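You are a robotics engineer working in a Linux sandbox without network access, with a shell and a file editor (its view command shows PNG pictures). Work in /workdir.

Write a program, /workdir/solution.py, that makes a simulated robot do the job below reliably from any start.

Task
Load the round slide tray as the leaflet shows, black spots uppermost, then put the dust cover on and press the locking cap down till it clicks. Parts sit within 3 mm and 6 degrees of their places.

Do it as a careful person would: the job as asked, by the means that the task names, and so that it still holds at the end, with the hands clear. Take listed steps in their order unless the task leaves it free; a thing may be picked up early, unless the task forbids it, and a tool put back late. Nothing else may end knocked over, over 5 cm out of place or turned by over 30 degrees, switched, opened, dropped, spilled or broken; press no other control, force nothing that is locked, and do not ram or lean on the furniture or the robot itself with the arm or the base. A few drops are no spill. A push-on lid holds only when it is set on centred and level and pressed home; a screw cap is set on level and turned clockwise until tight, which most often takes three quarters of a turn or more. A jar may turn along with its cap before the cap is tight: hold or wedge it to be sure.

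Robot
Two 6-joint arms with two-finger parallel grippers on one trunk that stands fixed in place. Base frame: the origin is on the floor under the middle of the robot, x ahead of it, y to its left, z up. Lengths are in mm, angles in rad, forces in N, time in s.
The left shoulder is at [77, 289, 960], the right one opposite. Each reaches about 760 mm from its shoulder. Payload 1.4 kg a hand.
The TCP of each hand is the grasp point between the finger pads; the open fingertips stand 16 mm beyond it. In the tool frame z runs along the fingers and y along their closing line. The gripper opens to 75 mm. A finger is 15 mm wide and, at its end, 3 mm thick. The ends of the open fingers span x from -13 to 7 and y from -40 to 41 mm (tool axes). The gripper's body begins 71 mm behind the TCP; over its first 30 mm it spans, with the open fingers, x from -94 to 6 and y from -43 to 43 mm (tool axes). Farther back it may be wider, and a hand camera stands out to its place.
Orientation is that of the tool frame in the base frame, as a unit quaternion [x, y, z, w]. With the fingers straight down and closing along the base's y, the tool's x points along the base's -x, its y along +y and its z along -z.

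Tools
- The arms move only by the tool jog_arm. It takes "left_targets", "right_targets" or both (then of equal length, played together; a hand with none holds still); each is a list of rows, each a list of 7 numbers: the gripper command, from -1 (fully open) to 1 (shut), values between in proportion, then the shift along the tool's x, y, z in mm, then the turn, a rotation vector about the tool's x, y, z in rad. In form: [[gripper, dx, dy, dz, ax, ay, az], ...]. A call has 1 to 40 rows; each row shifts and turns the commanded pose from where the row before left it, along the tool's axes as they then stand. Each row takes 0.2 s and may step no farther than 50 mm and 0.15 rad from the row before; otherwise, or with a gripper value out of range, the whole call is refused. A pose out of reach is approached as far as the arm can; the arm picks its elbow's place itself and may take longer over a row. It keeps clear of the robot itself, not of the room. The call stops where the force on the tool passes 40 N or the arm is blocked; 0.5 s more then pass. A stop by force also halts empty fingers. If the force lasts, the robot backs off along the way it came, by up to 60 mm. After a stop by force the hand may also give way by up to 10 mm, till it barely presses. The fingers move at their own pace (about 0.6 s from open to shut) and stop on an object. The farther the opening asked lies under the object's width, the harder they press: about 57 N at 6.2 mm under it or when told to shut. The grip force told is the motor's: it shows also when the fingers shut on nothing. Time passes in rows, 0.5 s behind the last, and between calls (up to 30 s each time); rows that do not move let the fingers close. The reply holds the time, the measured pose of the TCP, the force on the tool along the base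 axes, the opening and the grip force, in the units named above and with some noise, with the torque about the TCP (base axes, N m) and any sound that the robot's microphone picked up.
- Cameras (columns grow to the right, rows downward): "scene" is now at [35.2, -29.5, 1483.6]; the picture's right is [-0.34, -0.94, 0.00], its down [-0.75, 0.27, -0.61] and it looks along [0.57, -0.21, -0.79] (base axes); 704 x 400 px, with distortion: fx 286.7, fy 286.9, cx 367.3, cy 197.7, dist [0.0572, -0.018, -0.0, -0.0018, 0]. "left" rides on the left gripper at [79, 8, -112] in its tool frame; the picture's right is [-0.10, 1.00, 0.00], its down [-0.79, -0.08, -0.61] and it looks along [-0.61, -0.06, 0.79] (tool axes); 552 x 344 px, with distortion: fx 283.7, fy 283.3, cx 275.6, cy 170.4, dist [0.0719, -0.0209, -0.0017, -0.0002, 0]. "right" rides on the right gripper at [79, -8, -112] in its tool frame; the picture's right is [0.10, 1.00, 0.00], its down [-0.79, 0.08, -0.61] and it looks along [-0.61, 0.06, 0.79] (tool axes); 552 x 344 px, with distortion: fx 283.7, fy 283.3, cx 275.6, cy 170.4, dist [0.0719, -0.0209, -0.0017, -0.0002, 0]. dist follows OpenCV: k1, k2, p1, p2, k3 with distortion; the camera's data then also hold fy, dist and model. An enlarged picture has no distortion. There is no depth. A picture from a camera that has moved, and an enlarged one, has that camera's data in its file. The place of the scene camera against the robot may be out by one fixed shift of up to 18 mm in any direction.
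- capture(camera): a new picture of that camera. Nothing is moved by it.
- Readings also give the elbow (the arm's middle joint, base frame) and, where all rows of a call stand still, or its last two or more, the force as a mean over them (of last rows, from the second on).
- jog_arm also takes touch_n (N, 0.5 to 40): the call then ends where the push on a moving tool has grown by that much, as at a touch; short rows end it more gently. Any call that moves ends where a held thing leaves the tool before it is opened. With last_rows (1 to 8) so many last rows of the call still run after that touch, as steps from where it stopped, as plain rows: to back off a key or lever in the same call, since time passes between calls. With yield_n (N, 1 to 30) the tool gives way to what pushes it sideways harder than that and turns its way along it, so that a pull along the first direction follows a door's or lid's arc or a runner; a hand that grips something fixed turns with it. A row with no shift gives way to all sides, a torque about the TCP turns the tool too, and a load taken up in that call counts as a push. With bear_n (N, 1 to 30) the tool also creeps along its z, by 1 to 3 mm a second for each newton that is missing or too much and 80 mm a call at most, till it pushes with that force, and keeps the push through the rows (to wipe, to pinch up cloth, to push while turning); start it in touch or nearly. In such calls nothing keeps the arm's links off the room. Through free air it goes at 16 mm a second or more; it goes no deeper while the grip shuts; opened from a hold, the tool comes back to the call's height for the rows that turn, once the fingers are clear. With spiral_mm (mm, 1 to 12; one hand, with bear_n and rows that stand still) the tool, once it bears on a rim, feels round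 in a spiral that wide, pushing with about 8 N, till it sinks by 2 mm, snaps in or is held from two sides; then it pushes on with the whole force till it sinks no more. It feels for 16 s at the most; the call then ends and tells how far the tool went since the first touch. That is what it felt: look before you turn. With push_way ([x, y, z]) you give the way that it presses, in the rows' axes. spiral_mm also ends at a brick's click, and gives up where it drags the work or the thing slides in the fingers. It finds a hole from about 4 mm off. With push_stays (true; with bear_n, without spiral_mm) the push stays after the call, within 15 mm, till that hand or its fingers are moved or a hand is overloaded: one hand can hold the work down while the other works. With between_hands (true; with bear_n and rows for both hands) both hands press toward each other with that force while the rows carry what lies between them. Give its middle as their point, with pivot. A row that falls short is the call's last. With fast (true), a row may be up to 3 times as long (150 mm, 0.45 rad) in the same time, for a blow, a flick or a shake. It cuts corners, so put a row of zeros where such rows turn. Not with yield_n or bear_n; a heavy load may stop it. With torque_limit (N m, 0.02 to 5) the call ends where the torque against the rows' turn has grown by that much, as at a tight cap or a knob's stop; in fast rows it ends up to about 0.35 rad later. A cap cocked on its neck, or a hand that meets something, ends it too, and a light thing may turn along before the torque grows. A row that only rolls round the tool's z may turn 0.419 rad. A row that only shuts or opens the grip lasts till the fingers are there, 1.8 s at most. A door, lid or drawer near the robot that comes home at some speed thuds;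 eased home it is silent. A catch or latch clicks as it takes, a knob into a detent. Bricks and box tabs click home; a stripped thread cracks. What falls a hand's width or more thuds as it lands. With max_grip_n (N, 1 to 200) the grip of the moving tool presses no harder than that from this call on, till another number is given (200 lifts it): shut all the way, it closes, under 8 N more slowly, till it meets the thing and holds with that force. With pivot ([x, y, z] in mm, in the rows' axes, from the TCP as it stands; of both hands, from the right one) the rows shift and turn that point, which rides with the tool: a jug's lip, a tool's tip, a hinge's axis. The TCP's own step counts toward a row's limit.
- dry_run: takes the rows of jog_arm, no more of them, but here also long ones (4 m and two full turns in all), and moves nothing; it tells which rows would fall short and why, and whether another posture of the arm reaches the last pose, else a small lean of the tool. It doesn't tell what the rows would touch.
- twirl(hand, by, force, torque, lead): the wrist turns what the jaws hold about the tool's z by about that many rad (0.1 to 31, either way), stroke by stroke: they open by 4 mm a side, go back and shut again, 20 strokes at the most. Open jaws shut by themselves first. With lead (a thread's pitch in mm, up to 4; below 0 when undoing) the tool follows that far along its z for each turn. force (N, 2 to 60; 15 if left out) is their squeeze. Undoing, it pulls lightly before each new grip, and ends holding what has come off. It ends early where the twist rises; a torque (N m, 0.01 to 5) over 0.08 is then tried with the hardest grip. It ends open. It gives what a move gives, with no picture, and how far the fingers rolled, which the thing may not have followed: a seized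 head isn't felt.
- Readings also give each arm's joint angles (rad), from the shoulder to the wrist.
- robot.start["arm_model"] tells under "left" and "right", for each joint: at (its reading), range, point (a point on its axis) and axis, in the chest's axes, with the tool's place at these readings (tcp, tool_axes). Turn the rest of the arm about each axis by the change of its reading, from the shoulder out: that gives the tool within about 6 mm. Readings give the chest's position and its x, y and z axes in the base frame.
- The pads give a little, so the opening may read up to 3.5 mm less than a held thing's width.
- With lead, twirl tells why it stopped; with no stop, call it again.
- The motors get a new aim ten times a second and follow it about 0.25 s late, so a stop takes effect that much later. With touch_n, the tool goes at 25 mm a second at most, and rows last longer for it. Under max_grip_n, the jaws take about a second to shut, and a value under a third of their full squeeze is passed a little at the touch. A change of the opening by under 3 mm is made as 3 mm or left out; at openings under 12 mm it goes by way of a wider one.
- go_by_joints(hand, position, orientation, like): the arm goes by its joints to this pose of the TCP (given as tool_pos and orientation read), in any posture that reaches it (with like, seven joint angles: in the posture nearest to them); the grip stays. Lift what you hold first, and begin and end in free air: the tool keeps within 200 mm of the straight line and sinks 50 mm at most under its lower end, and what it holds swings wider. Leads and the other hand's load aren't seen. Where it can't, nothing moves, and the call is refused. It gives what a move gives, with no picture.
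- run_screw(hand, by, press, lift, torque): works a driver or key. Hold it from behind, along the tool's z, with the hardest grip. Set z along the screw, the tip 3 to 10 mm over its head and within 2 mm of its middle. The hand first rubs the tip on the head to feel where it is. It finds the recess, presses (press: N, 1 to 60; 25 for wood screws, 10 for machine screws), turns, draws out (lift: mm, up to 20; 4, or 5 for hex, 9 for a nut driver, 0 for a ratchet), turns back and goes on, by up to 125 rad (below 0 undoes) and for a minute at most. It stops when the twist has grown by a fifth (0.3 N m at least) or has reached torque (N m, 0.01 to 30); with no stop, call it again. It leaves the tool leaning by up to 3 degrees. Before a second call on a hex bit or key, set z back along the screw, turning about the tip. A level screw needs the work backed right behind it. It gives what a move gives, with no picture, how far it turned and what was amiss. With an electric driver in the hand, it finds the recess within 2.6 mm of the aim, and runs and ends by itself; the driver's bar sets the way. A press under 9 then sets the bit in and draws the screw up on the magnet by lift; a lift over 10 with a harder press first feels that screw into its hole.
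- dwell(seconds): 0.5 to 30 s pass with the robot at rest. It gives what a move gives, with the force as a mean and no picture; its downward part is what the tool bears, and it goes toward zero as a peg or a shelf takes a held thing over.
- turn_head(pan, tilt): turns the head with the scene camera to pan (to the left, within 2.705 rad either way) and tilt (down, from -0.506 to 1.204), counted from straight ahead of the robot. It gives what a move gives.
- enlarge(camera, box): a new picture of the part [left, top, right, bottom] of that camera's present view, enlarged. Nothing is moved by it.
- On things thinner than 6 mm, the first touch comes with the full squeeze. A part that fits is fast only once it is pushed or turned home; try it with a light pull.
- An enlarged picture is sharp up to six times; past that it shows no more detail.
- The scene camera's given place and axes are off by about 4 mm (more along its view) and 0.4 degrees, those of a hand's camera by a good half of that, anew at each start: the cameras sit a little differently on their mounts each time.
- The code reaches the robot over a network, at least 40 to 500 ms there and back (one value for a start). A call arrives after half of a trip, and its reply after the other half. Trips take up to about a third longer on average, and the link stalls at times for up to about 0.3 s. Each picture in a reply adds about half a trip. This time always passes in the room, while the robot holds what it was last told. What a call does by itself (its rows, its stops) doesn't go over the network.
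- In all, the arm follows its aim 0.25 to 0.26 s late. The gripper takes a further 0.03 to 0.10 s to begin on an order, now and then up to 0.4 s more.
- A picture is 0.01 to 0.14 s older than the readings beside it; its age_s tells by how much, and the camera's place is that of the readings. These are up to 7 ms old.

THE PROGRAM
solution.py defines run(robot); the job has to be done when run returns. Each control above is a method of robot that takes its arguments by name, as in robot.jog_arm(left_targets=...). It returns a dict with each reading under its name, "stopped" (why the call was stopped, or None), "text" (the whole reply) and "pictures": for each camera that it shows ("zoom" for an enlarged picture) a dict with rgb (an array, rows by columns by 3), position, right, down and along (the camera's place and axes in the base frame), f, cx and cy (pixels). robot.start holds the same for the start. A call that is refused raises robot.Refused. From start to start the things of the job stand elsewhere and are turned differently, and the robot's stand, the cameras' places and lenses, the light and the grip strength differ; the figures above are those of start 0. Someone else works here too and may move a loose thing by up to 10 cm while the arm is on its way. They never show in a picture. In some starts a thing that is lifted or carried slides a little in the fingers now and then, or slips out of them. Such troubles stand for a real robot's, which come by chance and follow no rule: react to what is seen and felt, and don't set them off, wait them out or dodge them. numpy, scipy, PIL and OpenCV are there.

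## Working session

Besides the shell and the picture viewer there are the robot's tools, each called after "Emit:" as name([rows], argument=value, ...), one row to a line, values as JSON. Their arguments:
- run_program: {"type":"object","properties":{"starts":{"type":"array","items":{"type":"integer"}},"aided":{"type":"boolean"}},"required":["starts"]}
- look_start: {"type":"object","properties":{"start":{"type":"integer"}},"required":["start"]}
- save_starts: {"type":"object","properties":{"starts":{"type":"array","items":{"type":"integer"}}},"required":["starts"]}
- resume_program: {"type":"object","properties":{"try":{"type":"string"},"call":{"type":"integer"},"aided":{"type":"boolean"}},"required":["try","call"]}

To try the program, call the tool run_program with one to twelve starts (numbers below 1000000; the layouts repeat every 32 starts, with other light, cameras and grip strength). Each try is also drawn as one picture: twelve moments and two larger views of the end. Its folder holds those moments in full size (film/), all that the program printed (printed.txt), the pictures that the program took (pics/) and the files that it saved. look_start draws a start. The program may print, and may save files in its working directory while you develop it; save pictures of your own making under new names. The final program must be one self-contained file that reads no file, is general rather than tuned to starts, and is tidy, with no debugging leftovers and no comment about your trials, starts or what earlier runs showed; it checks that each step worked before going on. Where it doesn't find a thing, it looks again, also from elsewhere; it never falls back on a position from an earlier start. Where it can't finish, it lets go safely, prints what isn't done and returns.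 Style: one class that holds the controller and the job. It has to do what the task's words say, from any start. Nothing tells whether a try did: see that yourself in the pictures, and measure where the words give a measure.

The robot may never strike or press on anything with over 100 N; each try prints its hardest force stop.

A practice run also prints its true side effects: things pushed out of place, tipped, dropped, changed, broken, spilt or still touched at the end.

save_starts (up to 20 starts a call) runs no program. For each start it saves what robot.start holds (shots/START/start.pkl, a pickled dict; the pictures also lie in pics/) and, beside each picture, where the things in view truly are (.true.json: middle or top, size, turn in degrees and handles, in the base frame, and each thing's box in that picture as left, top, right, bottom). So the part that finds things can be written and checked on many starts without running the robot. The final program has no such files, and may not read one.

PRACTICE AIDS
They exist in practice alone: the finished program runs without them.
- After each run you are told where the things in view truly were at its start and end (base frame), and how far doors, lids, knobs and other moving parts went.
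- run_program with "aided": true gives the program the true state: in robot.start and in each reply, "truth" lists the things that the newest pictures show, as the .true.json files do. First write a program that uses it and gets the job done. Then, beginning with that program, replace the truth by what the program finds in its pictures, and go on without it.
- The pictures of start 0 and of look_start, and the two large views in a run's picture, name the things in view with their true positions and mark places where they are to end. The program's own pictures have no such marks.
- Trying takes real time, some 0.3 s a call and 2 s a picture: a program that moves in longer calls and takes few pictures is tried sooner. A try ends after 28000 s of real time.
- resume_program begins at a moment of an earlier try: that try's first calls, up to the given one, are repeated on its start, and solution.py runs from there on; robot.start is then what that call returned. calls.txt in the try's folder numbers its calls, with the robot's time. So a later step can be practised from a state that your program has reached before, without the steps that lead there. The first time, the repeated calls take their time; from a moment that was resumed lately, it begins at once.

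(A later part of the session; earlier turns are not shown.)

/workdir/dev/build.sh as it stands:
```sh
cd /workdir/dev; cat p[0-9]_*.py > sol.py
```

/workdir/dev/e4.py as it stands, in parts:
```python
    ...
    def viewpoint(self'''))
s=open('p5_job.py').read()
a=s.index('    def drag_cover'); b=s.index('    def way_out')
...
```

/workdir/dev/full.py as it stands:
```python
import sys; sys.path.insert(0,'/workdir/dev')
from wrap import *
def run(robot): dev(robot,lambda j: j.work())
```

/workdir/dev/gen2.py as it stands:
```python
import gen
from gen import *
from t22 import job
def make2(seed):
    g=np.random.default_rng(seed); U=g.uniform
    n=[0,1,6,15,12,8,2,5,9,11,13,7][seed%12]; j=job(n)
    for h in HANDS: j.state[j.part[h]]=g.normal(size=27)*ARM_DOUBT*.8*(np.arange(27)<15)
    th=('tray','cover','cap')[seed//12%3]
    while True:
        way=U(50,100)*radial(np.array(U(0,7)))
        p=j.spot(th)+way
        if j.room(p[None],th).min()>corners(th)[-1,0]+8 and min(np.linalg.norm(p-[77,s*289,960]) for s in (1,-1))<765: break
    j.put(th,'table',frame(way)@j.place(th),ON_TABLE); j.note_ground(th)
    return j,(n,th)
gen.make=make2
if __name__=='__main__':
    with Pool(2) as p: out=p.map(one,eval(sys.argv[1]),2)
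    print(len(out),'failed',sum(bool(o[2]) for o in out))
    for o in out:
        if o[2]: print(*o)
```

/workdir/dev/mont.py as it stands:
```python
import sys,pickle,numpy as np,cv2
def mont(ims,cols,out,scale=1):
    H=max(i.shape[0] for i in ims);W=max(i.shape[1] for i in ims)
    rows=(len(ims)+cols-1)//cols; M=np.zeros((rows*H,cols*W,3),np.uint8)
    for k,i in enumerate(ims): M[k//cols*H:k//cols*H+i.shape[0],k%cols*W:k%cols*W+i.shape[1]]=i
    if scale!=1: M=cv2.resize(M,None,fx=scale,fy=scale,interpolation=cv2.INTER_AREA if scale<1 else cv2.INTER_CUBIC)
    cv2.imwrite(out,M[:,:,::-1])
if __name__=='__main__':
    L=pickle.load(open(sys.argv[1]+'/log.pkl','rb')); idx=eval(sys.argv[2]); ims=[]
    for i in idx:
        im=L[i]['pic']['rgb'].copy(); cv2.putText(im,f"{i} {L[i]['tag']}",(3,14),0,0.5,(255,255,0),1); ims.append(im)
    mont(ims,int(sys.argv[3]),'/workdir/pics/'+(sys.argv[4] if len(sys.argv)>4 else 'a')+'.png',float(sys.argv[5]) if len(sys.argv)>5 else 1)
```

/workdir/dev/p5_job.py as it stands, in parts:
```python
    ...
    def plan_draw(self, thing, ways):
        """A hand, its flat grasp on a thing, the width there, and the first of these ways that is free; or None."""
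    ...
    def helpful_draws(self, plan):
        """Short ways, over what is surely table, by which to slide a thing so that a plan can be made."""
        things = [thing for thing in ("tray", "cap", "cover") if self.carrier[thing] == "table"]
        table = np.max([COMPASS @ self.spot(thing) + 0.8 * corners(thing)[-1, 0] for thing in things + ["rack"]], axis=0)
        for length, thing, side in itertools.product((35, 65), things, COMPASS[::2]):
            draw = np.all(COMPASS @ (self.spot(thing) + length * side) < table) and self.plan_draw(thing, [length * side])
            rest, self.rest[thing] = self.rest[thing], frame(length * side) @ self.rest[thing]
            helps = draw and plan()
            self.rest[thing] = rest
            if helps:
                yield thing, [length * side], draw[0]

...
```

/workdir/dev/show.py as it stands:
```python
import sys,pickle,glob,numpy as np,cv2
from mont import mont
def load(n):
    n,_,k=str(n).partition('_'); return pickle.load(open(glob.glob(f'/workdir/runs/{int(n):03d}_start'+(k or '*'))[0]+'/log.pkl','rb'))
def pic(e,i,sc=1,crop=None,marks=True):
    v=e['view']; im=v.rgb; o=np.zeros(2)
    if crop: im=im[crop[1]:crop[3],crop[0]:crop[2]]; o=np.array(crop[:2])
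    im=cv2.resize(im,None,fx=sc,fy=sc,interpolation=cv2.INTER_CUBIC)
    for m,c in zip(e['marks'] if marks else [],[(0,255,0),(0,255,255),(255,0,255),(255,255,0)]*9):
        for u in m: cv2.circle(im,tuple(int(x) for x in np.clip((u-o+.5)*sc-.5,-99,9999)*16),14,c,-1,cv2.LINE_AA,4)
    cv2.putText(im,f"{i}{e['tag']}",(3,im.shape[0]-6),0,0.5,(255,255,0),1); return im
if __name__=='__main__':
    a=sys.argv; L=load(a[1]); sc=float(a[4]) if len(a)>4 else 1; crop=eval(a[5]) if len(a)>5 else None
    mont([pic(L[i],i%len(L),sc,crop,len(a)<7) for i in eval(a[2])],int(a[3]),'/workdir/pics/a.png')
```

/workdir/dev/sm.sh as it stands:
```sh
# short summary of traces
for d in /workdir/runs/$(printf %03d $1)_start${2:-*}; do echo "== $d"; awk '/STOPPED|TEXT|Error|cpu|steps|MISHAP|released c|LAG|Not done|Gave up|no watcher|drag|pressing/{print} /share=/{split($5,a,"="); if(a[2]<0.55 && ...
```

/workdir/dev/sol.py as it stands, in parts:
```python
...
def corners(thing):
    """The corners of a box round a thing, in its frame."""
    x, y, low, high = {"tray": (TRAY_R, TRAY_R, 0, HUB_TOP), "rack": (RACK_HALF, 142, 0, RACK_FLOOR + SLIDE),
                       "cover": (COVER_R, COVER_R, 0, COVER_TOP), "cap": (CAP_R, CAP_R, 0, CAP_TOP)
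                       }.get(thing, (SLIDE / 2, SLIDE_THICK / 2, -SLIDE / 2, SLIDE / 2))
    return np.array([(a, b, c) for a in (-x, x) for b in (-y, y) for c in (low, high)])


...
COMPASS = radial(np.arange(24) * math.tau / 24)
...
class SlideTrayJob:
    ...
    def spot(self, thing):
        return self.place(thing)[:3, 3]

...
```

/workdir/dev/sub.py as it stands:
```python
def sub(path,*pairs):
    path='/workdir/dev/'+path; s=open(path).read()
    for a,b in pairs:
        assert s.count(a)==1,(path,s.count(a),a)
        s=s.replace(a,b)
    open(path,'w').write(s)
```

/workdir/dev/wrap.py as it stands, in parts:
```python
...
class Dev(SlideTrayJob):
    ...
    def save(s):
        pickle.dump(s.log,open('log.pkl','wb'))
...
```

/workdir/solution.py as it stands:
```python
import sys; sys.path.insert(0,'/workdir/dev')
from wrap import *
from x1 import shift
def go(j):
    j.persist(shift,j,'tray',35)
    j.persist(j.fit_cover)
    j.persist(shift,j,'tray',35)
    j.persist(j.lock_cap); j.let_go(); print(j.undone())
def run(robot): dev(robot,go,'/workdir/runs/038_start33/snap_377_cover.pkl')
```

View /workdir/runs/039_start33/film.png

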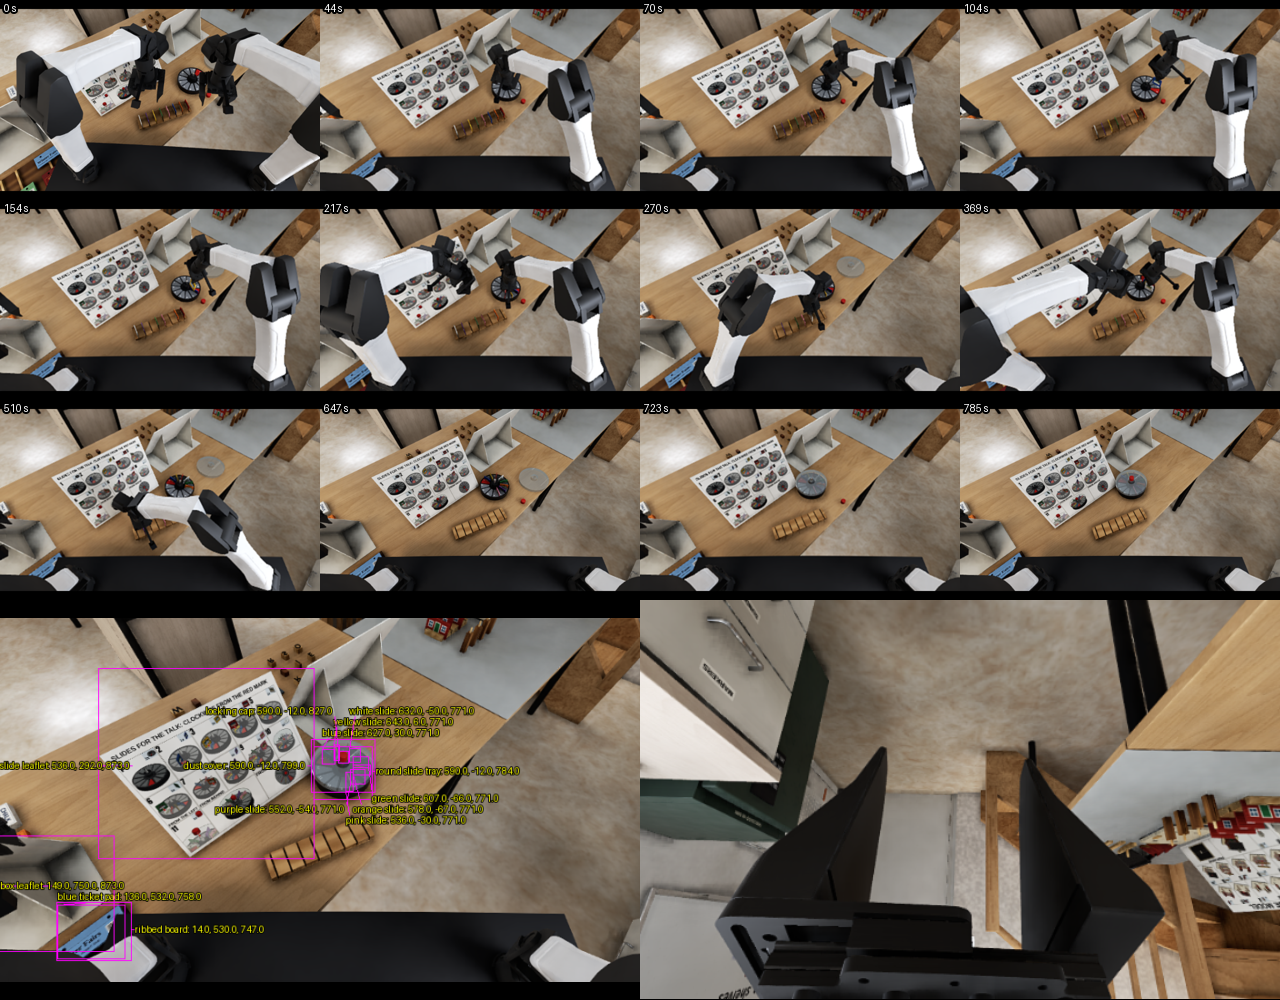

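```bash
cd /workdir/dev && python3 - <<'E'
from sub import sub
sub('p5_job.py',
('''        """Short ways, over what is surely table, by which to slide a thing so that a plan can be made."""''',
'''        """Short ways, over what is surely free table, by which to slide a thing so that a plan can be made."""'''),
('''            draw = np.all(COMPASS @ (self.spot(thing) + length * side) < table) and self.plan_draw(thing, [length * side])
''','''            bounds = np.minimum(table, self.ground + 10 - corners(thing)[-1, 0])
            draw = np.all(COMPASS @ (self.spot(thing) + length * side) < bounds) and self.plan_draw(thing, [length * side])
'''))
E
sh build.sh; cp full.py ../solution.py; time timeout 500 python3 gen2.py "[5,29,65,146]" -v | head -5
```

```text
65 (8, 'cap') [] [35, 30, 35, 35, 15, 'tray35', 'cap110', 35] {'tray': [481, -162], 'cover': [483, -491], 'cap': [701, -33], 'rack': [492, 134]} 26 5
146 (6, 'tray') [] [25, 25, 40, 35, 'cover110', 45, 'tray35', 45] {'tray': [614, -128], 'cover': [795, -302], 'cap': [538, -207], 'rack': [418, 132]} 40 10
5 (8, 'tray') [] [35, 35, 45, 50, 20, 'tray35', 45] {'tray': [548, -143], 'cover': [483, -491], 'cap': [630, -49], 'rack': [492, 134]} 26 19
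29 (8, 'cap') [] [35, 30, 35, 35, 15, 'cap80', 'tray35', 50] {'tray': [481, -162], 'cover': [483, -491], 'cap': [716, -7], 'rack': [492, 134]} 26 43
4 failed 0
real	1m2.926s
user	1m16.728s
sys	0m0.122s
```

Emit:
run_program(starts=[96,98,99,101,103,104,106,111])

```text
start 96: the program ran to its end; ended at 605 s after 375 calls; force stops 0; side effects: none; picture: runs/040_start96/film.png
truly, at the start (base frame, mm): round slide tray middle [635.0, -96.0, 784.0], turned -56.0 degrees; blue slide middle [429.0, 7.0, 771.0], turned -60.0 degrees; yellow slide middle [375.0, 101.0, 771.0], turned -60.0 degrees; red slide middle [465.0, -55.0, 771.0], turned -60.0 degrees; white slide middle [339.0, 163.0, 771.0], turned -60.0 degrees; green slide middle [393.0, 69.0, 771.0], turned -60.0 degrees; orange slide middle [447.0, -24.0, 771.0], turned -60.0 degrees; purple slide middle [357.0, 132.0, 771.0], turned -60.0 degrees; pink slide middle [411.0, 38.0, 771.0], turned -60.0 degrees; dust cover middle [799.0, -282.0, 757.0], turned 28.0 degrees; locking cap middle [533.0, -191.0, 750.0], turned 95.0 degrees; slide sorter middle [402.0, 54.0, 751.0], turned -60.0 degrees; slide leaflet middle [570.0, 330.0, 873.0], turned -51.0 degrees; front cover middle [145.0, 470.0, 756.0], turned -45.0 degrees
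truly, at the end (base frame, mm): round slide tray middle [636.0, -100.0, 784.0], turned 94.0 degrees; blue slide middle [692.0, -96.0, 771.0], turned 94.0 degrees; yellow slide middle [686.0, -125.0, 771.0], turned 64.0 degrees; red slide middle [667.0, -147.0, 771.0], turned 34.0 degrees; white slide middle [640.0, -157.0, 771.0], turned 4.0 degrees; green slide middle [611.0, -152.0, 771.0], turned -26.0 degrees; orange slide middle [589.0, -132.0, 771.0], turned -56.0 degrees; purple slide middle [579.0, -104.0, 771.0], turned -86.0 degrees; pink slide middle [584.0, -75.0, 771.0], turned -116.0 degrees; dust cover middle [636.0, -100.0, 799.0], turned 42.0 degrees; locking cap middle [636.0, -100.0, 827.0], turned 102.0 degrees; blue ticket pad middle [206.0, 532.0, 758.0], turned -45.0 degrees; front cover middle [145.0, 470.0, 756.0], turned -45.0 degrees; ribbed board middle [85.0, 530.0, 747.0], turned -45.0 degrees; box leaflet middle [220.0, 750.0, 873.0], turned 135.0 degrees

start 98: the program ran to its end; ended at 611 s after 366 calls; force stops 0; side effects: none; picture: runs/040_start98/film.png
truly, at the start (base frame, mm): round slide tray middle [512.0, -29.0, 784.0], turned -136.0 degrees; blue slide middle [524.0, 234.0, 771.0], turned -110.0 degrees; yellow slide middle [560.0, 335.0, 771.0], turned -110.0 degrees; red slide middle [499.0, 166.0, 771.0], turned -110.0 degrees; white slide middle [585.0, 403.0, 771.0], turned -110.0 degrees; green slide middle [548.0, 302.0, 771.0], turned -110.0 degrees; orange slide middle [511.0, 200.0, 771.0], turned -110.0 degrees; purple slide middle [573.0, 369.0, 771.0], turned -110.0 degrees; pink slide middle [536.0, 268.0, 771.0], turned -110.0 degrees; dust cover middle [553.0, -307.0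, 757.0], turned -74.0 degrees; locking cap middle [397.0, -245.0, 750.0], turned 12.0 degrees; black divider middle [445.0, 730.0, 756.0], turned -90.0 degrees; slide sorter middle [542.0, 285.0, 751.0], turned -110.0 degrees; front cover middle [535.0, 730.0, 756.0], turned -90.0 degrees
truly, at the end (base frame, mm): round slide tray middle [508.0, -29.0, 784.0], turned 52.0 degrees; blue slide middle [552.0, -64.0, 771.0], turned 52.0 degrees; yellow slide middle [529.0, -82.0, 771.0], turned 22.0 degrees; red slide middle [500.0, -85.0, 771.0], turned -8.0 degrees; white slide middle [473.0, -74.0, 771.0], turned -38.0 degrees; green slide middle [455.0, -50.0, 771.0], turned -68.0 degrees; orange slide middle [452.0, -21.0, 771.0], turned -98.0 degrees; purple slide middle [464.0, 6.0, 771.0], turned -128.0 degrees; pink slide middle [488.0, 23.0, 771.0], turned -158.0 degrees; dust cover middle [509.0, -30.0, 799.0], turned -41.0 degrees; locking cap middle [508.0, -29.0, 827.0], turned 40.0 degrees

start 99: the program ran to its end; ended at 596 s after 365 calls; force stops 0; side effects: none; picture: runs/040_start99/film.png
truly, at the start (base frame, mm): round slide tray middle [466.0, -107.0, 784.0], turned 4.0 degrees; blue slide middle [512.0, 143.0, 771.0], turned -89.0 degrees; yellow slide middle [510.0, 251.0, 771.0], turned -89.0 degrees; red slide middle [514.0, 71.0, 771.0], turned -89.0 degrees; white slide middle [508.0, 323.0, 771.0], turned -89.0 degrees; green slide middle [511.0, 215.0, 771.0], turned -89.0 degrees; orange slide middle [513.0, 107.0, 771.0], turned -89.0 degrees; purple slide middle [509.0, 287.0, 771.0], turned -89.0 degrees; pink slide middle [512.0, 179.0, 771.0], turned -89.0 degrees; dust cover middle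 [447.0, -388.0, 757.0], turned 17.0 degrees; locking cap middle [320.0, -184.0, 750.0], turned -154.0 degrees; slide sorter middle [511.0, 197.0, 751.0], turned -89.0 degrees; slide leaflet middle [709.0, 179.0, 873.0], turned -81.0 degrees
truly, at the end (base frame, mm): round slide tray middle [463.0, -112.0, 784.0], turned 73.0 degrees; blue slide middle [518.0, -129.0, 771.0], turned 73.0 degrees; yellow slide middle [502.0, -154.0, 771.0], turned 43.0 degrees; red slide middle [476.0, -168.0, 771.0], turned 13.0 degrees; white slide middle [446.0, -167.0, 771.0], turned -17.0 degrees; green slide middle [422.0, -151.0, 771.0], turned -47.0 degrees; orange slide middle [407.0, -125.0, 771.0], turned -77.0 degrees; purple slide middle [408.0, -96.0, 771.0], turned -107.0 degrees; pink slide middle [424.0, -71.0, 771.0], turned -137.0 degrees; dust cover middle [463.0, -112.0, 799.0], turned 56.0 degrees; locking cap middle [463.0, -112.0, 827.0], turned -153.0 degrees; black divider middle [395.0, 630.0, 756.0], turned -90.0 degrees; front cover middle [485.0, 630.0, 756.0], turned -90.0 degrees

start 101: the program ran to its end; ended at 681 s after 375 calls; force stops 0; side effects: none; picture: runs/040_start101/film.png
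truly, at the start (base frame, mm): round slide tray middle [493.0, -115.0, 784.0], turned -48.0 degrees; blue slide middle [516.0, 155.0, 771.0], turned -103.0 degrees; yellow slide middle [541.0, 260.0, 771.0], turned -103.0 degrees; red slide middle [500.0, 85.0, 771.0], turned -103.0 degrees; white slide middle [558.0, 330.0, 771.0], turned -103.0 degrees; green slide middle [533.0, 225.0, 771.0], turned -103.0 degrees; orange slide middle [508.0, 120.0, 771.0], turned -103.0 degrees; purple slide middle [550.0, 295.0, 771.0], turned -103.0 degrees; pink slide middle [525.0, 190.0, 771.0], turned -103.0 degrees; dust cover middle [495.0, -364.0, 757.0], turned 97.0 degrees; locking cap middle [633.0, -343.0, 750.0], turned -44.0 degrees; black divider middle [445.0, 630.0, 756.0], turned -90.0 degrees; front cover middle [535.0, 630.0, 756.0], turned -90.0 degrees
truly, at the end (base frame, mm): round slide tray middle [489.0, -112.0, 784.0], turned 37.0 degrees; blue slide middle [522.0, -158.0, 771.0], turned 37.0 degrees; yellow slide middle [495.0, -169.0, 771.0], turned 7.0 degrees; red slide middle [466.0, -164.0, 771.0], turned -23.0 degrees; white slide middle [443.0, -146.0, 771.0], turned -53.0 degrees; green slide middle [433.0, -118.0, 771.0], turned -83.0 degrees; orange slide middle [436.0, -90.0, 771.0], turned -114.0 degrees; purple slide middle [456.0, -67.0, 771.0], turned -143.0 degrees; pink slide middle [483.0, -56.0, 771.0], turned -173.0 degrees; dust cover middle [489.0, -112.0, 799.0], turned 128.0 degrees; locking cap middle [489.0, -112.0, 827.0], turned -17.0 degrees; black divider middle [445.0, 630.0, 756.0], turned -90.0 degrees

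start 103: the program ran to its end; ended at 596 s after 378 calls; force stops 0; side effects: none; picture: runs/040_start103/film.png
truly, at the start (base frame, mm): round slide tray middle [483.0, -157.0, 784.0], turned -84.0 degrees; blue slide middle [490.0, 111.0, 771.0], turned -65.0 degrees; yellow slide middle [444.0, 208.0, 771.0], turned -65.0 degrees; red slide middle [520.0, 45.0, 771.0], turned -65.0 degrees; white slide middle [414.0, 274.0, 771.0], turned -65.0 degrees; green slide middle [459.0, 176.0, 771.0], turned -65.0 degrees; orange slide middle [505.0, 78.0, 771.0], turned -65.0 degrees; purple slide middle [429.0, 241.0, 771.0], turned -65.0 degrees; pink slide middle [475.0, 143.0, 771.0], turned -65.0 degrees; dust cover middle [459.0, -449.0, 757.0], turned 71.0 degrees; locking cap middle [304.0, -270.0, 750.0], turned 82.0 degrees; black divider middle [395.0, 580.0, 756.0], turned -90.0 degrees; front cover middle [485.0, 580.0, 756.0], turned -90.0 degrees; ribbed board middle [485.0, 665.0, 747.0], turned -90.0 degrees; yellow ticket pad middle [398.0, 750.0, 758.0], turned -90.0 degrees; blue ticket pad middle [572.0, 580.0, 758.0], turned -90.0 degrees
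truly, at the end (base frame, mm): round slide tray middle [483.0, -152.0, 784.0], turned 165.0 degrees; blue slide middle [497.0, -97.0, 771.0], turned 165.0 degrees; yellow slide middle [522.0, -111.0, 771.0], turned 136.0 degrees; red slide middle [537.0, -137.0, 771.0], turned 105.0 degrees; white slide middle [538.0, -166.0, 771.0], turned 75.0 degrees; green slide middle [522.0, -192.0, 771.0], turned 45.0 degrees; orange slide middle [497.0, -206.0, 771.0], turned 16.0 degrees; purple slide middle [468.0, -206.0, 771.0], turned -15.0 degrees; pink slide middle [442.0, -193.0, 771.0], turned -45.0 degrees; dust cover middle [482.0, -152.0, 799.0], turned 112.0 degrees; locking cap middle [483.0, -152.0, 827.0], turned 64.0 degrees; black divider middle [395.0, 580.0, 756.0], turned -90.0 degrees; front cover middle [485.0, 580.0, 756.0], turned -90.0 degrees

start 104: the program ran to its end; ended at 605 s after 374 calls; force stops 0; side effects: none; picture: runs/040_start104/film.png
truly, at the start (base frame, mm): round slide tray middle [481.0, -162.0, 784.0], turned -115.0 degrees; blue slide middle [516.0, 85.0, 771.0], turned -64.0 degrees; yellow slide middle [469.0, 182.0, 771.0], turned -64.0 degrees; red slide middle [547.0, 20.0, 771.0], turned -64.0 degrees; white slide middle [438.0, 247.0, 771.0], turned -64.0 degrees; green slide middle [485.0, 149.0, 771.0], turned -64.0 degrees; orange slide middle [531.0, 52.0, 771.0], turned -64.0 degrees; purple slide middle [454.0, 214.0, 771.0], turned -64.0 degrees; pink slide middle [500.0, 117.0, 771.0], turned -64.0 degrees; dust cover middle [483.0, -491.0, 757.0], turned -124.0 degrees; locking cap middle [630.0, -49.0, 750.0], turned -180.0 degrees; slide sorter middle [492.0, 133.0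, 751.0], turned -64.0 degrees
truly, at the end (base frame, mm): round slide tray middle [481.0, -165.0, 784.0], turned 157.0 degrees; blue slide middle [502.0, -113.0, 771.0], turned 157.0 degrees; yellow slide middle [526.0, -131.0, 771.0], turned 127.0 degrees; red slide middle [538.0, -158.0, 771.0], turned 97.0 degrees; white slide middle [534.0, -187.0, 771.0], turned 67.0 degrees; green slide middle [515.0, -211.0, 771.0], turned 37.0 degrees; orange slide middle [488.0, -222.0, 771.0], turned 7.0 degrees; purple slide middle [459.0, -218.0, 771.0], turned -23.0 degrees; pink slide middle [435.0, -200.0, 771.0], turned -53.0 degrees; dust cover middle [481.0, -166.0, 799.0], turned -85.0 degrees; locking cap middle [481.0, -165.0, 827.0], turned -156.0 degrees; black divider middle [445.0, 630.0, 756.0], turned -90.0 degrees

start 106: the program ran to its end; ended at 776 s after 414 calls; force stops 0; side effects: none; picture: runs/040_start106/film.png
truly, at the start (base frame, mm): round slide tray middle [441.0, -117.0, 784.0], turned 76.0 degrees; blue slide middle [504.0, 182.0, 771.0], turned -83.0 degrees; yellow slide middle [490.0, 289.0, 771.0], turned -83.0 degrees; red slide middle [513.0, 111.0, 771.0], turned -83.0 degrees; white slide middle [481.0, 361.0, 771.0], turned -83.0 degrees; green slide middle [495.0, 253.0, 771.0], turned -83.0 degrees; orange slide middle [509.0, 146.0, 771.0], turned -83.0 degrees; purple slide middle [486.0, 325.0, 771.0], turned -83.0 degrees; pink slide middle [499.0, 218.0, 771.0], turned -83.0 degrees; dust cover middle [411.0, -366.0, 757.0], turned -104.0 degrees; locking cap middle [590.0, -184.0, 750.0], turned 153.0 degrees; black divider middle [395.0, 680.0, 756.0], turned -90.0 degrees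; front cover middle [485.0, 680.0, 756.0], turned -90.0 degrees; slide sorter middle [497.0, 236.0, 751.0], turned -83.0 degrees; ribbed board middle [485.0, 765.0, 747.0], turned -90.0 degrees; blue ticket pad middle [572.0, 680.0, 758.0], turned -90.0 degrees
truly, at the end (base frame, mm): round slide tray middle [487.0, -68.0, 784.0], turned 80.0 degrees; blue slide middle [543.0, -78.0, 771.0], turned 80.0 degrees; yellow slide middle [530.0, -104.0, 771.0], turned 50.0 degrees; red slide middle [506.0, -121.0, 771.0], turned 20.0 degrees; white slide middle [477.0, -125.0, 771.0], turned -10.0 degrees; green slide middle [451.0, -111.0, 771.0], turned -40.0 degrees; orange slide middle [434.0, -87.0, 771.0], turned -70.0 degrees; purple slide middle [431.0, -58.0, 771.0], turned -100.0 degrees; pink slide middle [443.0, -31.0, 771.0], turned -130.0 degrees; dust cover middle [488.0, -68.0, 799.0], turned -66.0 degrees; locking cap middle [487.0, -68.0, 827.0], turned 170.0 degrees; black divider middle [395.0, 680.0, 756.0], turned -90.0 degrees

start 111: the program ran to its end; ended at 551 s after 364 calls; force stops 0; side effects: none; picture: runs/040_start111/film.png
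truly, at the start (base frame, mm): round slide tray middle [430.0, -194.0, 784.0], turned -112.0 degrees; blue slide middle [519.0, 61.0, 771.0], turned -153.0 degrees; yellow slide middle [615.0, 111.0, 771.0], turned -153.0 degrees; red slide middle [455.0, 28.0, 771.0], turned -153.0 degrees; white slide middle [678.0, 144.0, 771.0], turned -153.0 degrees; green slide middle [583.0, 95.0, 771.0], turned -153.0 degrees; orange slide middle [487.0, 45.0, 771.0], turned -153.0 degrees; purple slide middle [646.0, 128.0, 771.0], turned -153.0 degrees; pink slide middle [551.0, 78.0, 771.0], turned -153.0 degrees; dust cover middle [184.0, -435.0, 757.0], turned -61.0 degrees; locking cap middle [249.0, -286.0, 750.0], turned 90.0 degrees; type leaflet middle [468.0, -503.0, 873.0], turned 45.0 degrees
truly, at the end (base frame, mm): round slide tray middle [427.0, -195.0, 784.0], turned 66.0 degrees; blue slide middle [478.0, -218.0, 771.0], turned 66.0 degrees; yellow slide middle [460.0, -240.0, 771.0], turned 36.0 degrees; red slide middle [433.0, -251.0, 771.0], turned 6.0 degrees; white slide middle [404.0, -248.0, 771.0], turned -24.0 degrees; green slide middle [380.0, -228.0, 771.0], turned -54.0 degrees; orange slide middle [371.0, -201.0, 771.0], turned -84.0 degrees; purple slide middle [375.0, -172.0, 771.0], turned -114.0 degrees; pink slide middle [393.0, -148.0, 771.0], turned -144.0 degrees; dust cover middle [427.0, -194.0, 799.0], turned -8.0 degrees; locking cap middle [427.0, -195.0, 827.0], turned 42.0 degrees; type leaflet middle [468.0, -503.0, 873.0], turned 45.0 degrees
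```

```bash
cd /workdir/dev && sh sm.sh 40 | grep -v "released c"; echo; grep -h "MISHAP" /workdir/runs/0[2-4]*/trace.txt | sed 's/.*MISHAP//' | sed 's/\(blue\|yellow\|red\|white\|green\|orange\|purple\|pink\) slide/slide/' | cut -c1-70| sort | uniq -c | sort -rn | head -30
```

```text
== /workdir/runs/040_start101
cpu 31.677428245 clock 680.7 calls 375 pics 102
== /workdir/runs/040_start103
cpu 33.130011413 clock 596.2 calls 378 pics 104
== /workdir/runs/040_start104
#77 right tray n=58 share=0.31 [-0.4 -0.2  0.3] [-0.1 -0.1  1.1]
[279] t=449.5 MISHAP the tray is not where it was
cpu 33.740902121000005 clock 604.5 calls 374 pics 107
== /workdir/runs/040_start106
[22] t=55.1 MISHAP the tray was moved
#103 right cover n=25 share=0.49 [ 0.8 -0.6  0.5] [-0.7 -2.3  0. ]
cpu 33.812405017 clock 776.1 calls 414 pics 117
== /workdir/runs/040_start111
#74 left purple n=16 share=0.53 [-0.7 -0.6  0.4] [1.  0.6 0.4]
#90 left cover n=42 share=0.51 [-0.2  0.4 -0.8] [-0.8  0.1 -0. ]
cpu 28.084780115 clock 551.1 calls 364 pics 103
== /workdir/runs/040_start96
[293] t=468.5 drag right cover 66.0 40.0 [-105.6  -30.9   -0. ]
[327] t=528.0 entered 13 [0. 0.] [0.4 0.  8.3]
[359] t=577.5 entered 13 [0. 0.] [ 4.3 -0.  12.4]
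cpu 35.02623478 clock 604.6 calls 375 pics 103
== /workdir/runs/040_start98
#93 right cap n=0 share=0.00 [0. 0. 0.] [0. 0. 0.]
[325] t=543.1 MISHAP the cap is not where it was
cpu 33.821080673000004 clock 610.9 calls 366 pics 107
== /workdir/runs/040_start99
#88 right cover n=28 share=0.53 [ 0.1 -0.  -0.1] [-0.4 -0.  -0. ]
cpu 30.919171399 clock 595.6 calls 365 pics 102

     22  the tray is not where it was
      8  the slide is held up over its place
      5  the right hand missed the cover
      4  the right arm fell short
      4  the cap is not where it was
      3  the slide did not go into its place
      2  the tray was moved
      2  GAVE UP too many mishaps
      2  GAVE UP the cover was not found
      1  the left arm fell short
      1  the cover must be taken in another way
      1  the cover is not where it was
      1  GAVE UP no arm can take the slide to the tray
      1  GAVE UP a pose is out of the left arm's reach
```

```bash
cd /workdir/dev && grep -A12 "#93 right cap" ../runs/040_start98/trace.txt | cut -c1-130; grep -B4 -A8 "#77 right tray" ../runs/040_start104/trace.txt | cut -c1-130; python3 show.py 040_start104 "76 77" 2 1.2; cp ../pics/a.png ../pics/b.png;  python3 show.py 040_start98 "93 95" 2 1.2; python3 -c "
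from PIL import Image
a,b=Image.open('/workdir/pics/a.png'),Image.open('/workdir/pics/b.png'); W=Image.new('RGB',(max(a.width,b.width),a.height+b.height)); W.paste(b,(0,0)); W.paste(a,(0,b.height)); W.save('/workdir/pics/a.png')"
```

```text
#93 right cap n=0 share=0.00 [0. 0. 0.] [0. 0. 0.]
[325] t=543.1 MISHAP the cap is not where it was
[325] t=543.1 MARK mishap
Mishap: the cap is not where it was.
[330] t=547.8 find cap
#98 scene cap n=51 share=0.98 [-0.   1.4  0.1] [ 0.  0. -0.]
[334] t=552.6 MARK cap
[334] t=552.6 plan cap right 25.0
#99 right cap n=52 share=1.00 [ 0.3 -0.2 -0.1] [-0.  0. -0.]
#100 right cap n=52 share=1.00 [ 0.7  0.4 -0. ] [-0. -0.  0.]
    settle 22 [ 2.5 -0.9  0.2] [-0.  -0.1  0.1]
    settle 8 [ 1.3 -0.4 -0.1] [-0.  -0.1  0.1]
    settle 0 [ 0.1 -0.3  0.1] [-0.  -0.   0.1]
    settle 0 [ 2.4  2.5 -1.8] [-2.2 -1.7  0.8]
    settle 0 [ 1.   2.8 -1.6] [ 0.7 -2.2 -0.6]
[273] t=441.2 rise [ 2.8 -3.   8.1]
[275] t=444.1 rise [ 2.1 -3.7  6.2]
#77 right tray n=58 share=0.31 [-0.4 -0.2  0.3] [-0.1 -0.1  1.1]
[279] t=449.5 MISHAP the tray is not where it was
[279] t=449.5 MARK mishap
Mishap: the tray is not where it was.
[282] t=449.5 find tray
#82 scene tray n=210 share=0.91 [ 0.3 -3.7 -0.4] [ -0.1  -0.1 -10.6]
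    surprise 0 27
[286] t=457.2 MARK slot7
[286] t=457.2 plan pink right 35.0 0.0 NoneTraceback (most recent call last):
  File "/workdir/dev/show.py", line 13, in <module>
    a=sys.argv; L=load(a[1]); sc=float(a[4]) if len(a)>4 else 1; crop=eval(a[5]) if len(a)>5 else None
                  ~~~~^^^^^^
  File "/workdir/dev/show.py", line 4, in load
    n,_,k=str(n).partition('_'); return pickle.load(open(glob.glob(f'/workdir/runs/{int(n):03d}_start'+(k or '*'))[0]+'/log.pkl','rb'))
                                                         ~~~~~~~~~~~~~~~~~~~~~~~~~~~~~~~~~~~~~~~~~~~~~~~~~~~~~~~~~^^^
IndexError: list index out of range
Traceback (most recent call last):
  File "/workdir/dev/show.py", line 13, in <module>
    a=sys.argv; L=load(a[1]); sc=float(a[4]) if len(a)>4 else 1; crop=eval(a[5]) if len(a)>5 else None
                  ~~~~^^^^^^
  File "/workdir/dev/show.py", line 4, in load
    n,_,k=str(n).partition('_'); return pickle.load(open(glob.glob(f'/workdir/runs/{int(n):03d}_start'+(k or '*'))[0]+'/log.pkl','rb'))
                                                         ~~~~~~~~~~~~~~~~~~~~~~~~~~~~~~~~~~~~~~~~~~~~~~~~~~~~~~~~~^^^
IndexError: list index out of range
```

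View /workdir/pics/a.png

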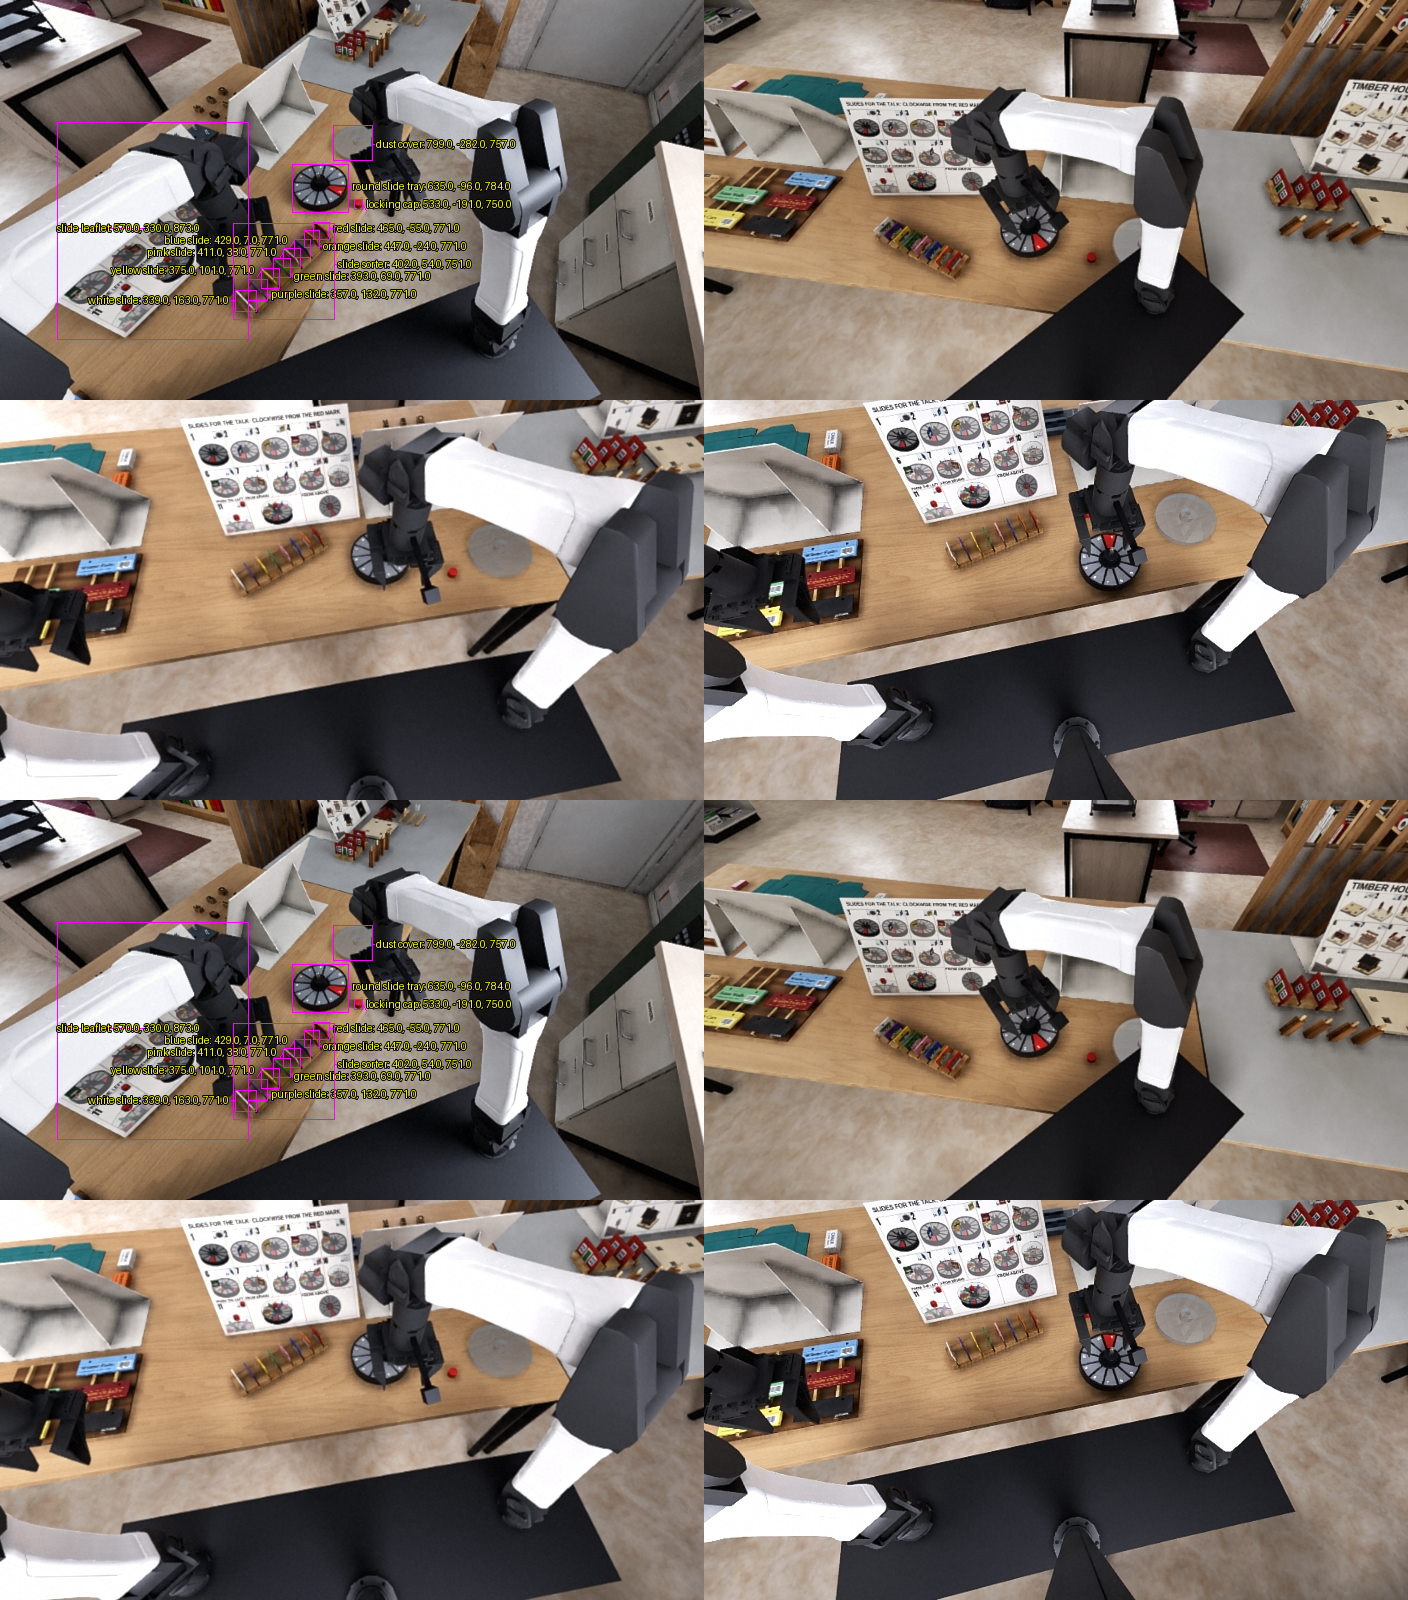

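```bash
cd /workdir/runs && ls -d */ | wc -l; grep -l "slipped\|left the tool\|thud\|leaves" */trace.txt */printed.txt 2>/dev/null; grep -h "TEXT" */trace.txt | sed 's/TEXT [0-9]*//' | sed 's/[0-9.-]\+/N/g' | cut -c1-110 | sort | uniq -c | sort -rn | head -20
```

```text
100
024_start3/trace.txt
     81     right hand out of reach, approached as far as the arm can: row N (row N: the arm would meet the robot's bo
     37     heard: snap
      9     the right forearm leant on something, up to N N
      9     right hand out of reach, approached as far as the arm can: row N (row N: joint N at its end (N is at the s
      2     right hand out of reach, approached as far as the arm can: row N (row N: the arm can't take that pose from
      1     the right wrist leant on something, up to N N
      1     stops so far: N
      1     stopped in row N (right hand): the arm was blocked (hand on something outside); the commanded pose is now 
      1     left hand out of reach, approached as far as the arm can: row N (row N: the arm can't take that pose from 
```

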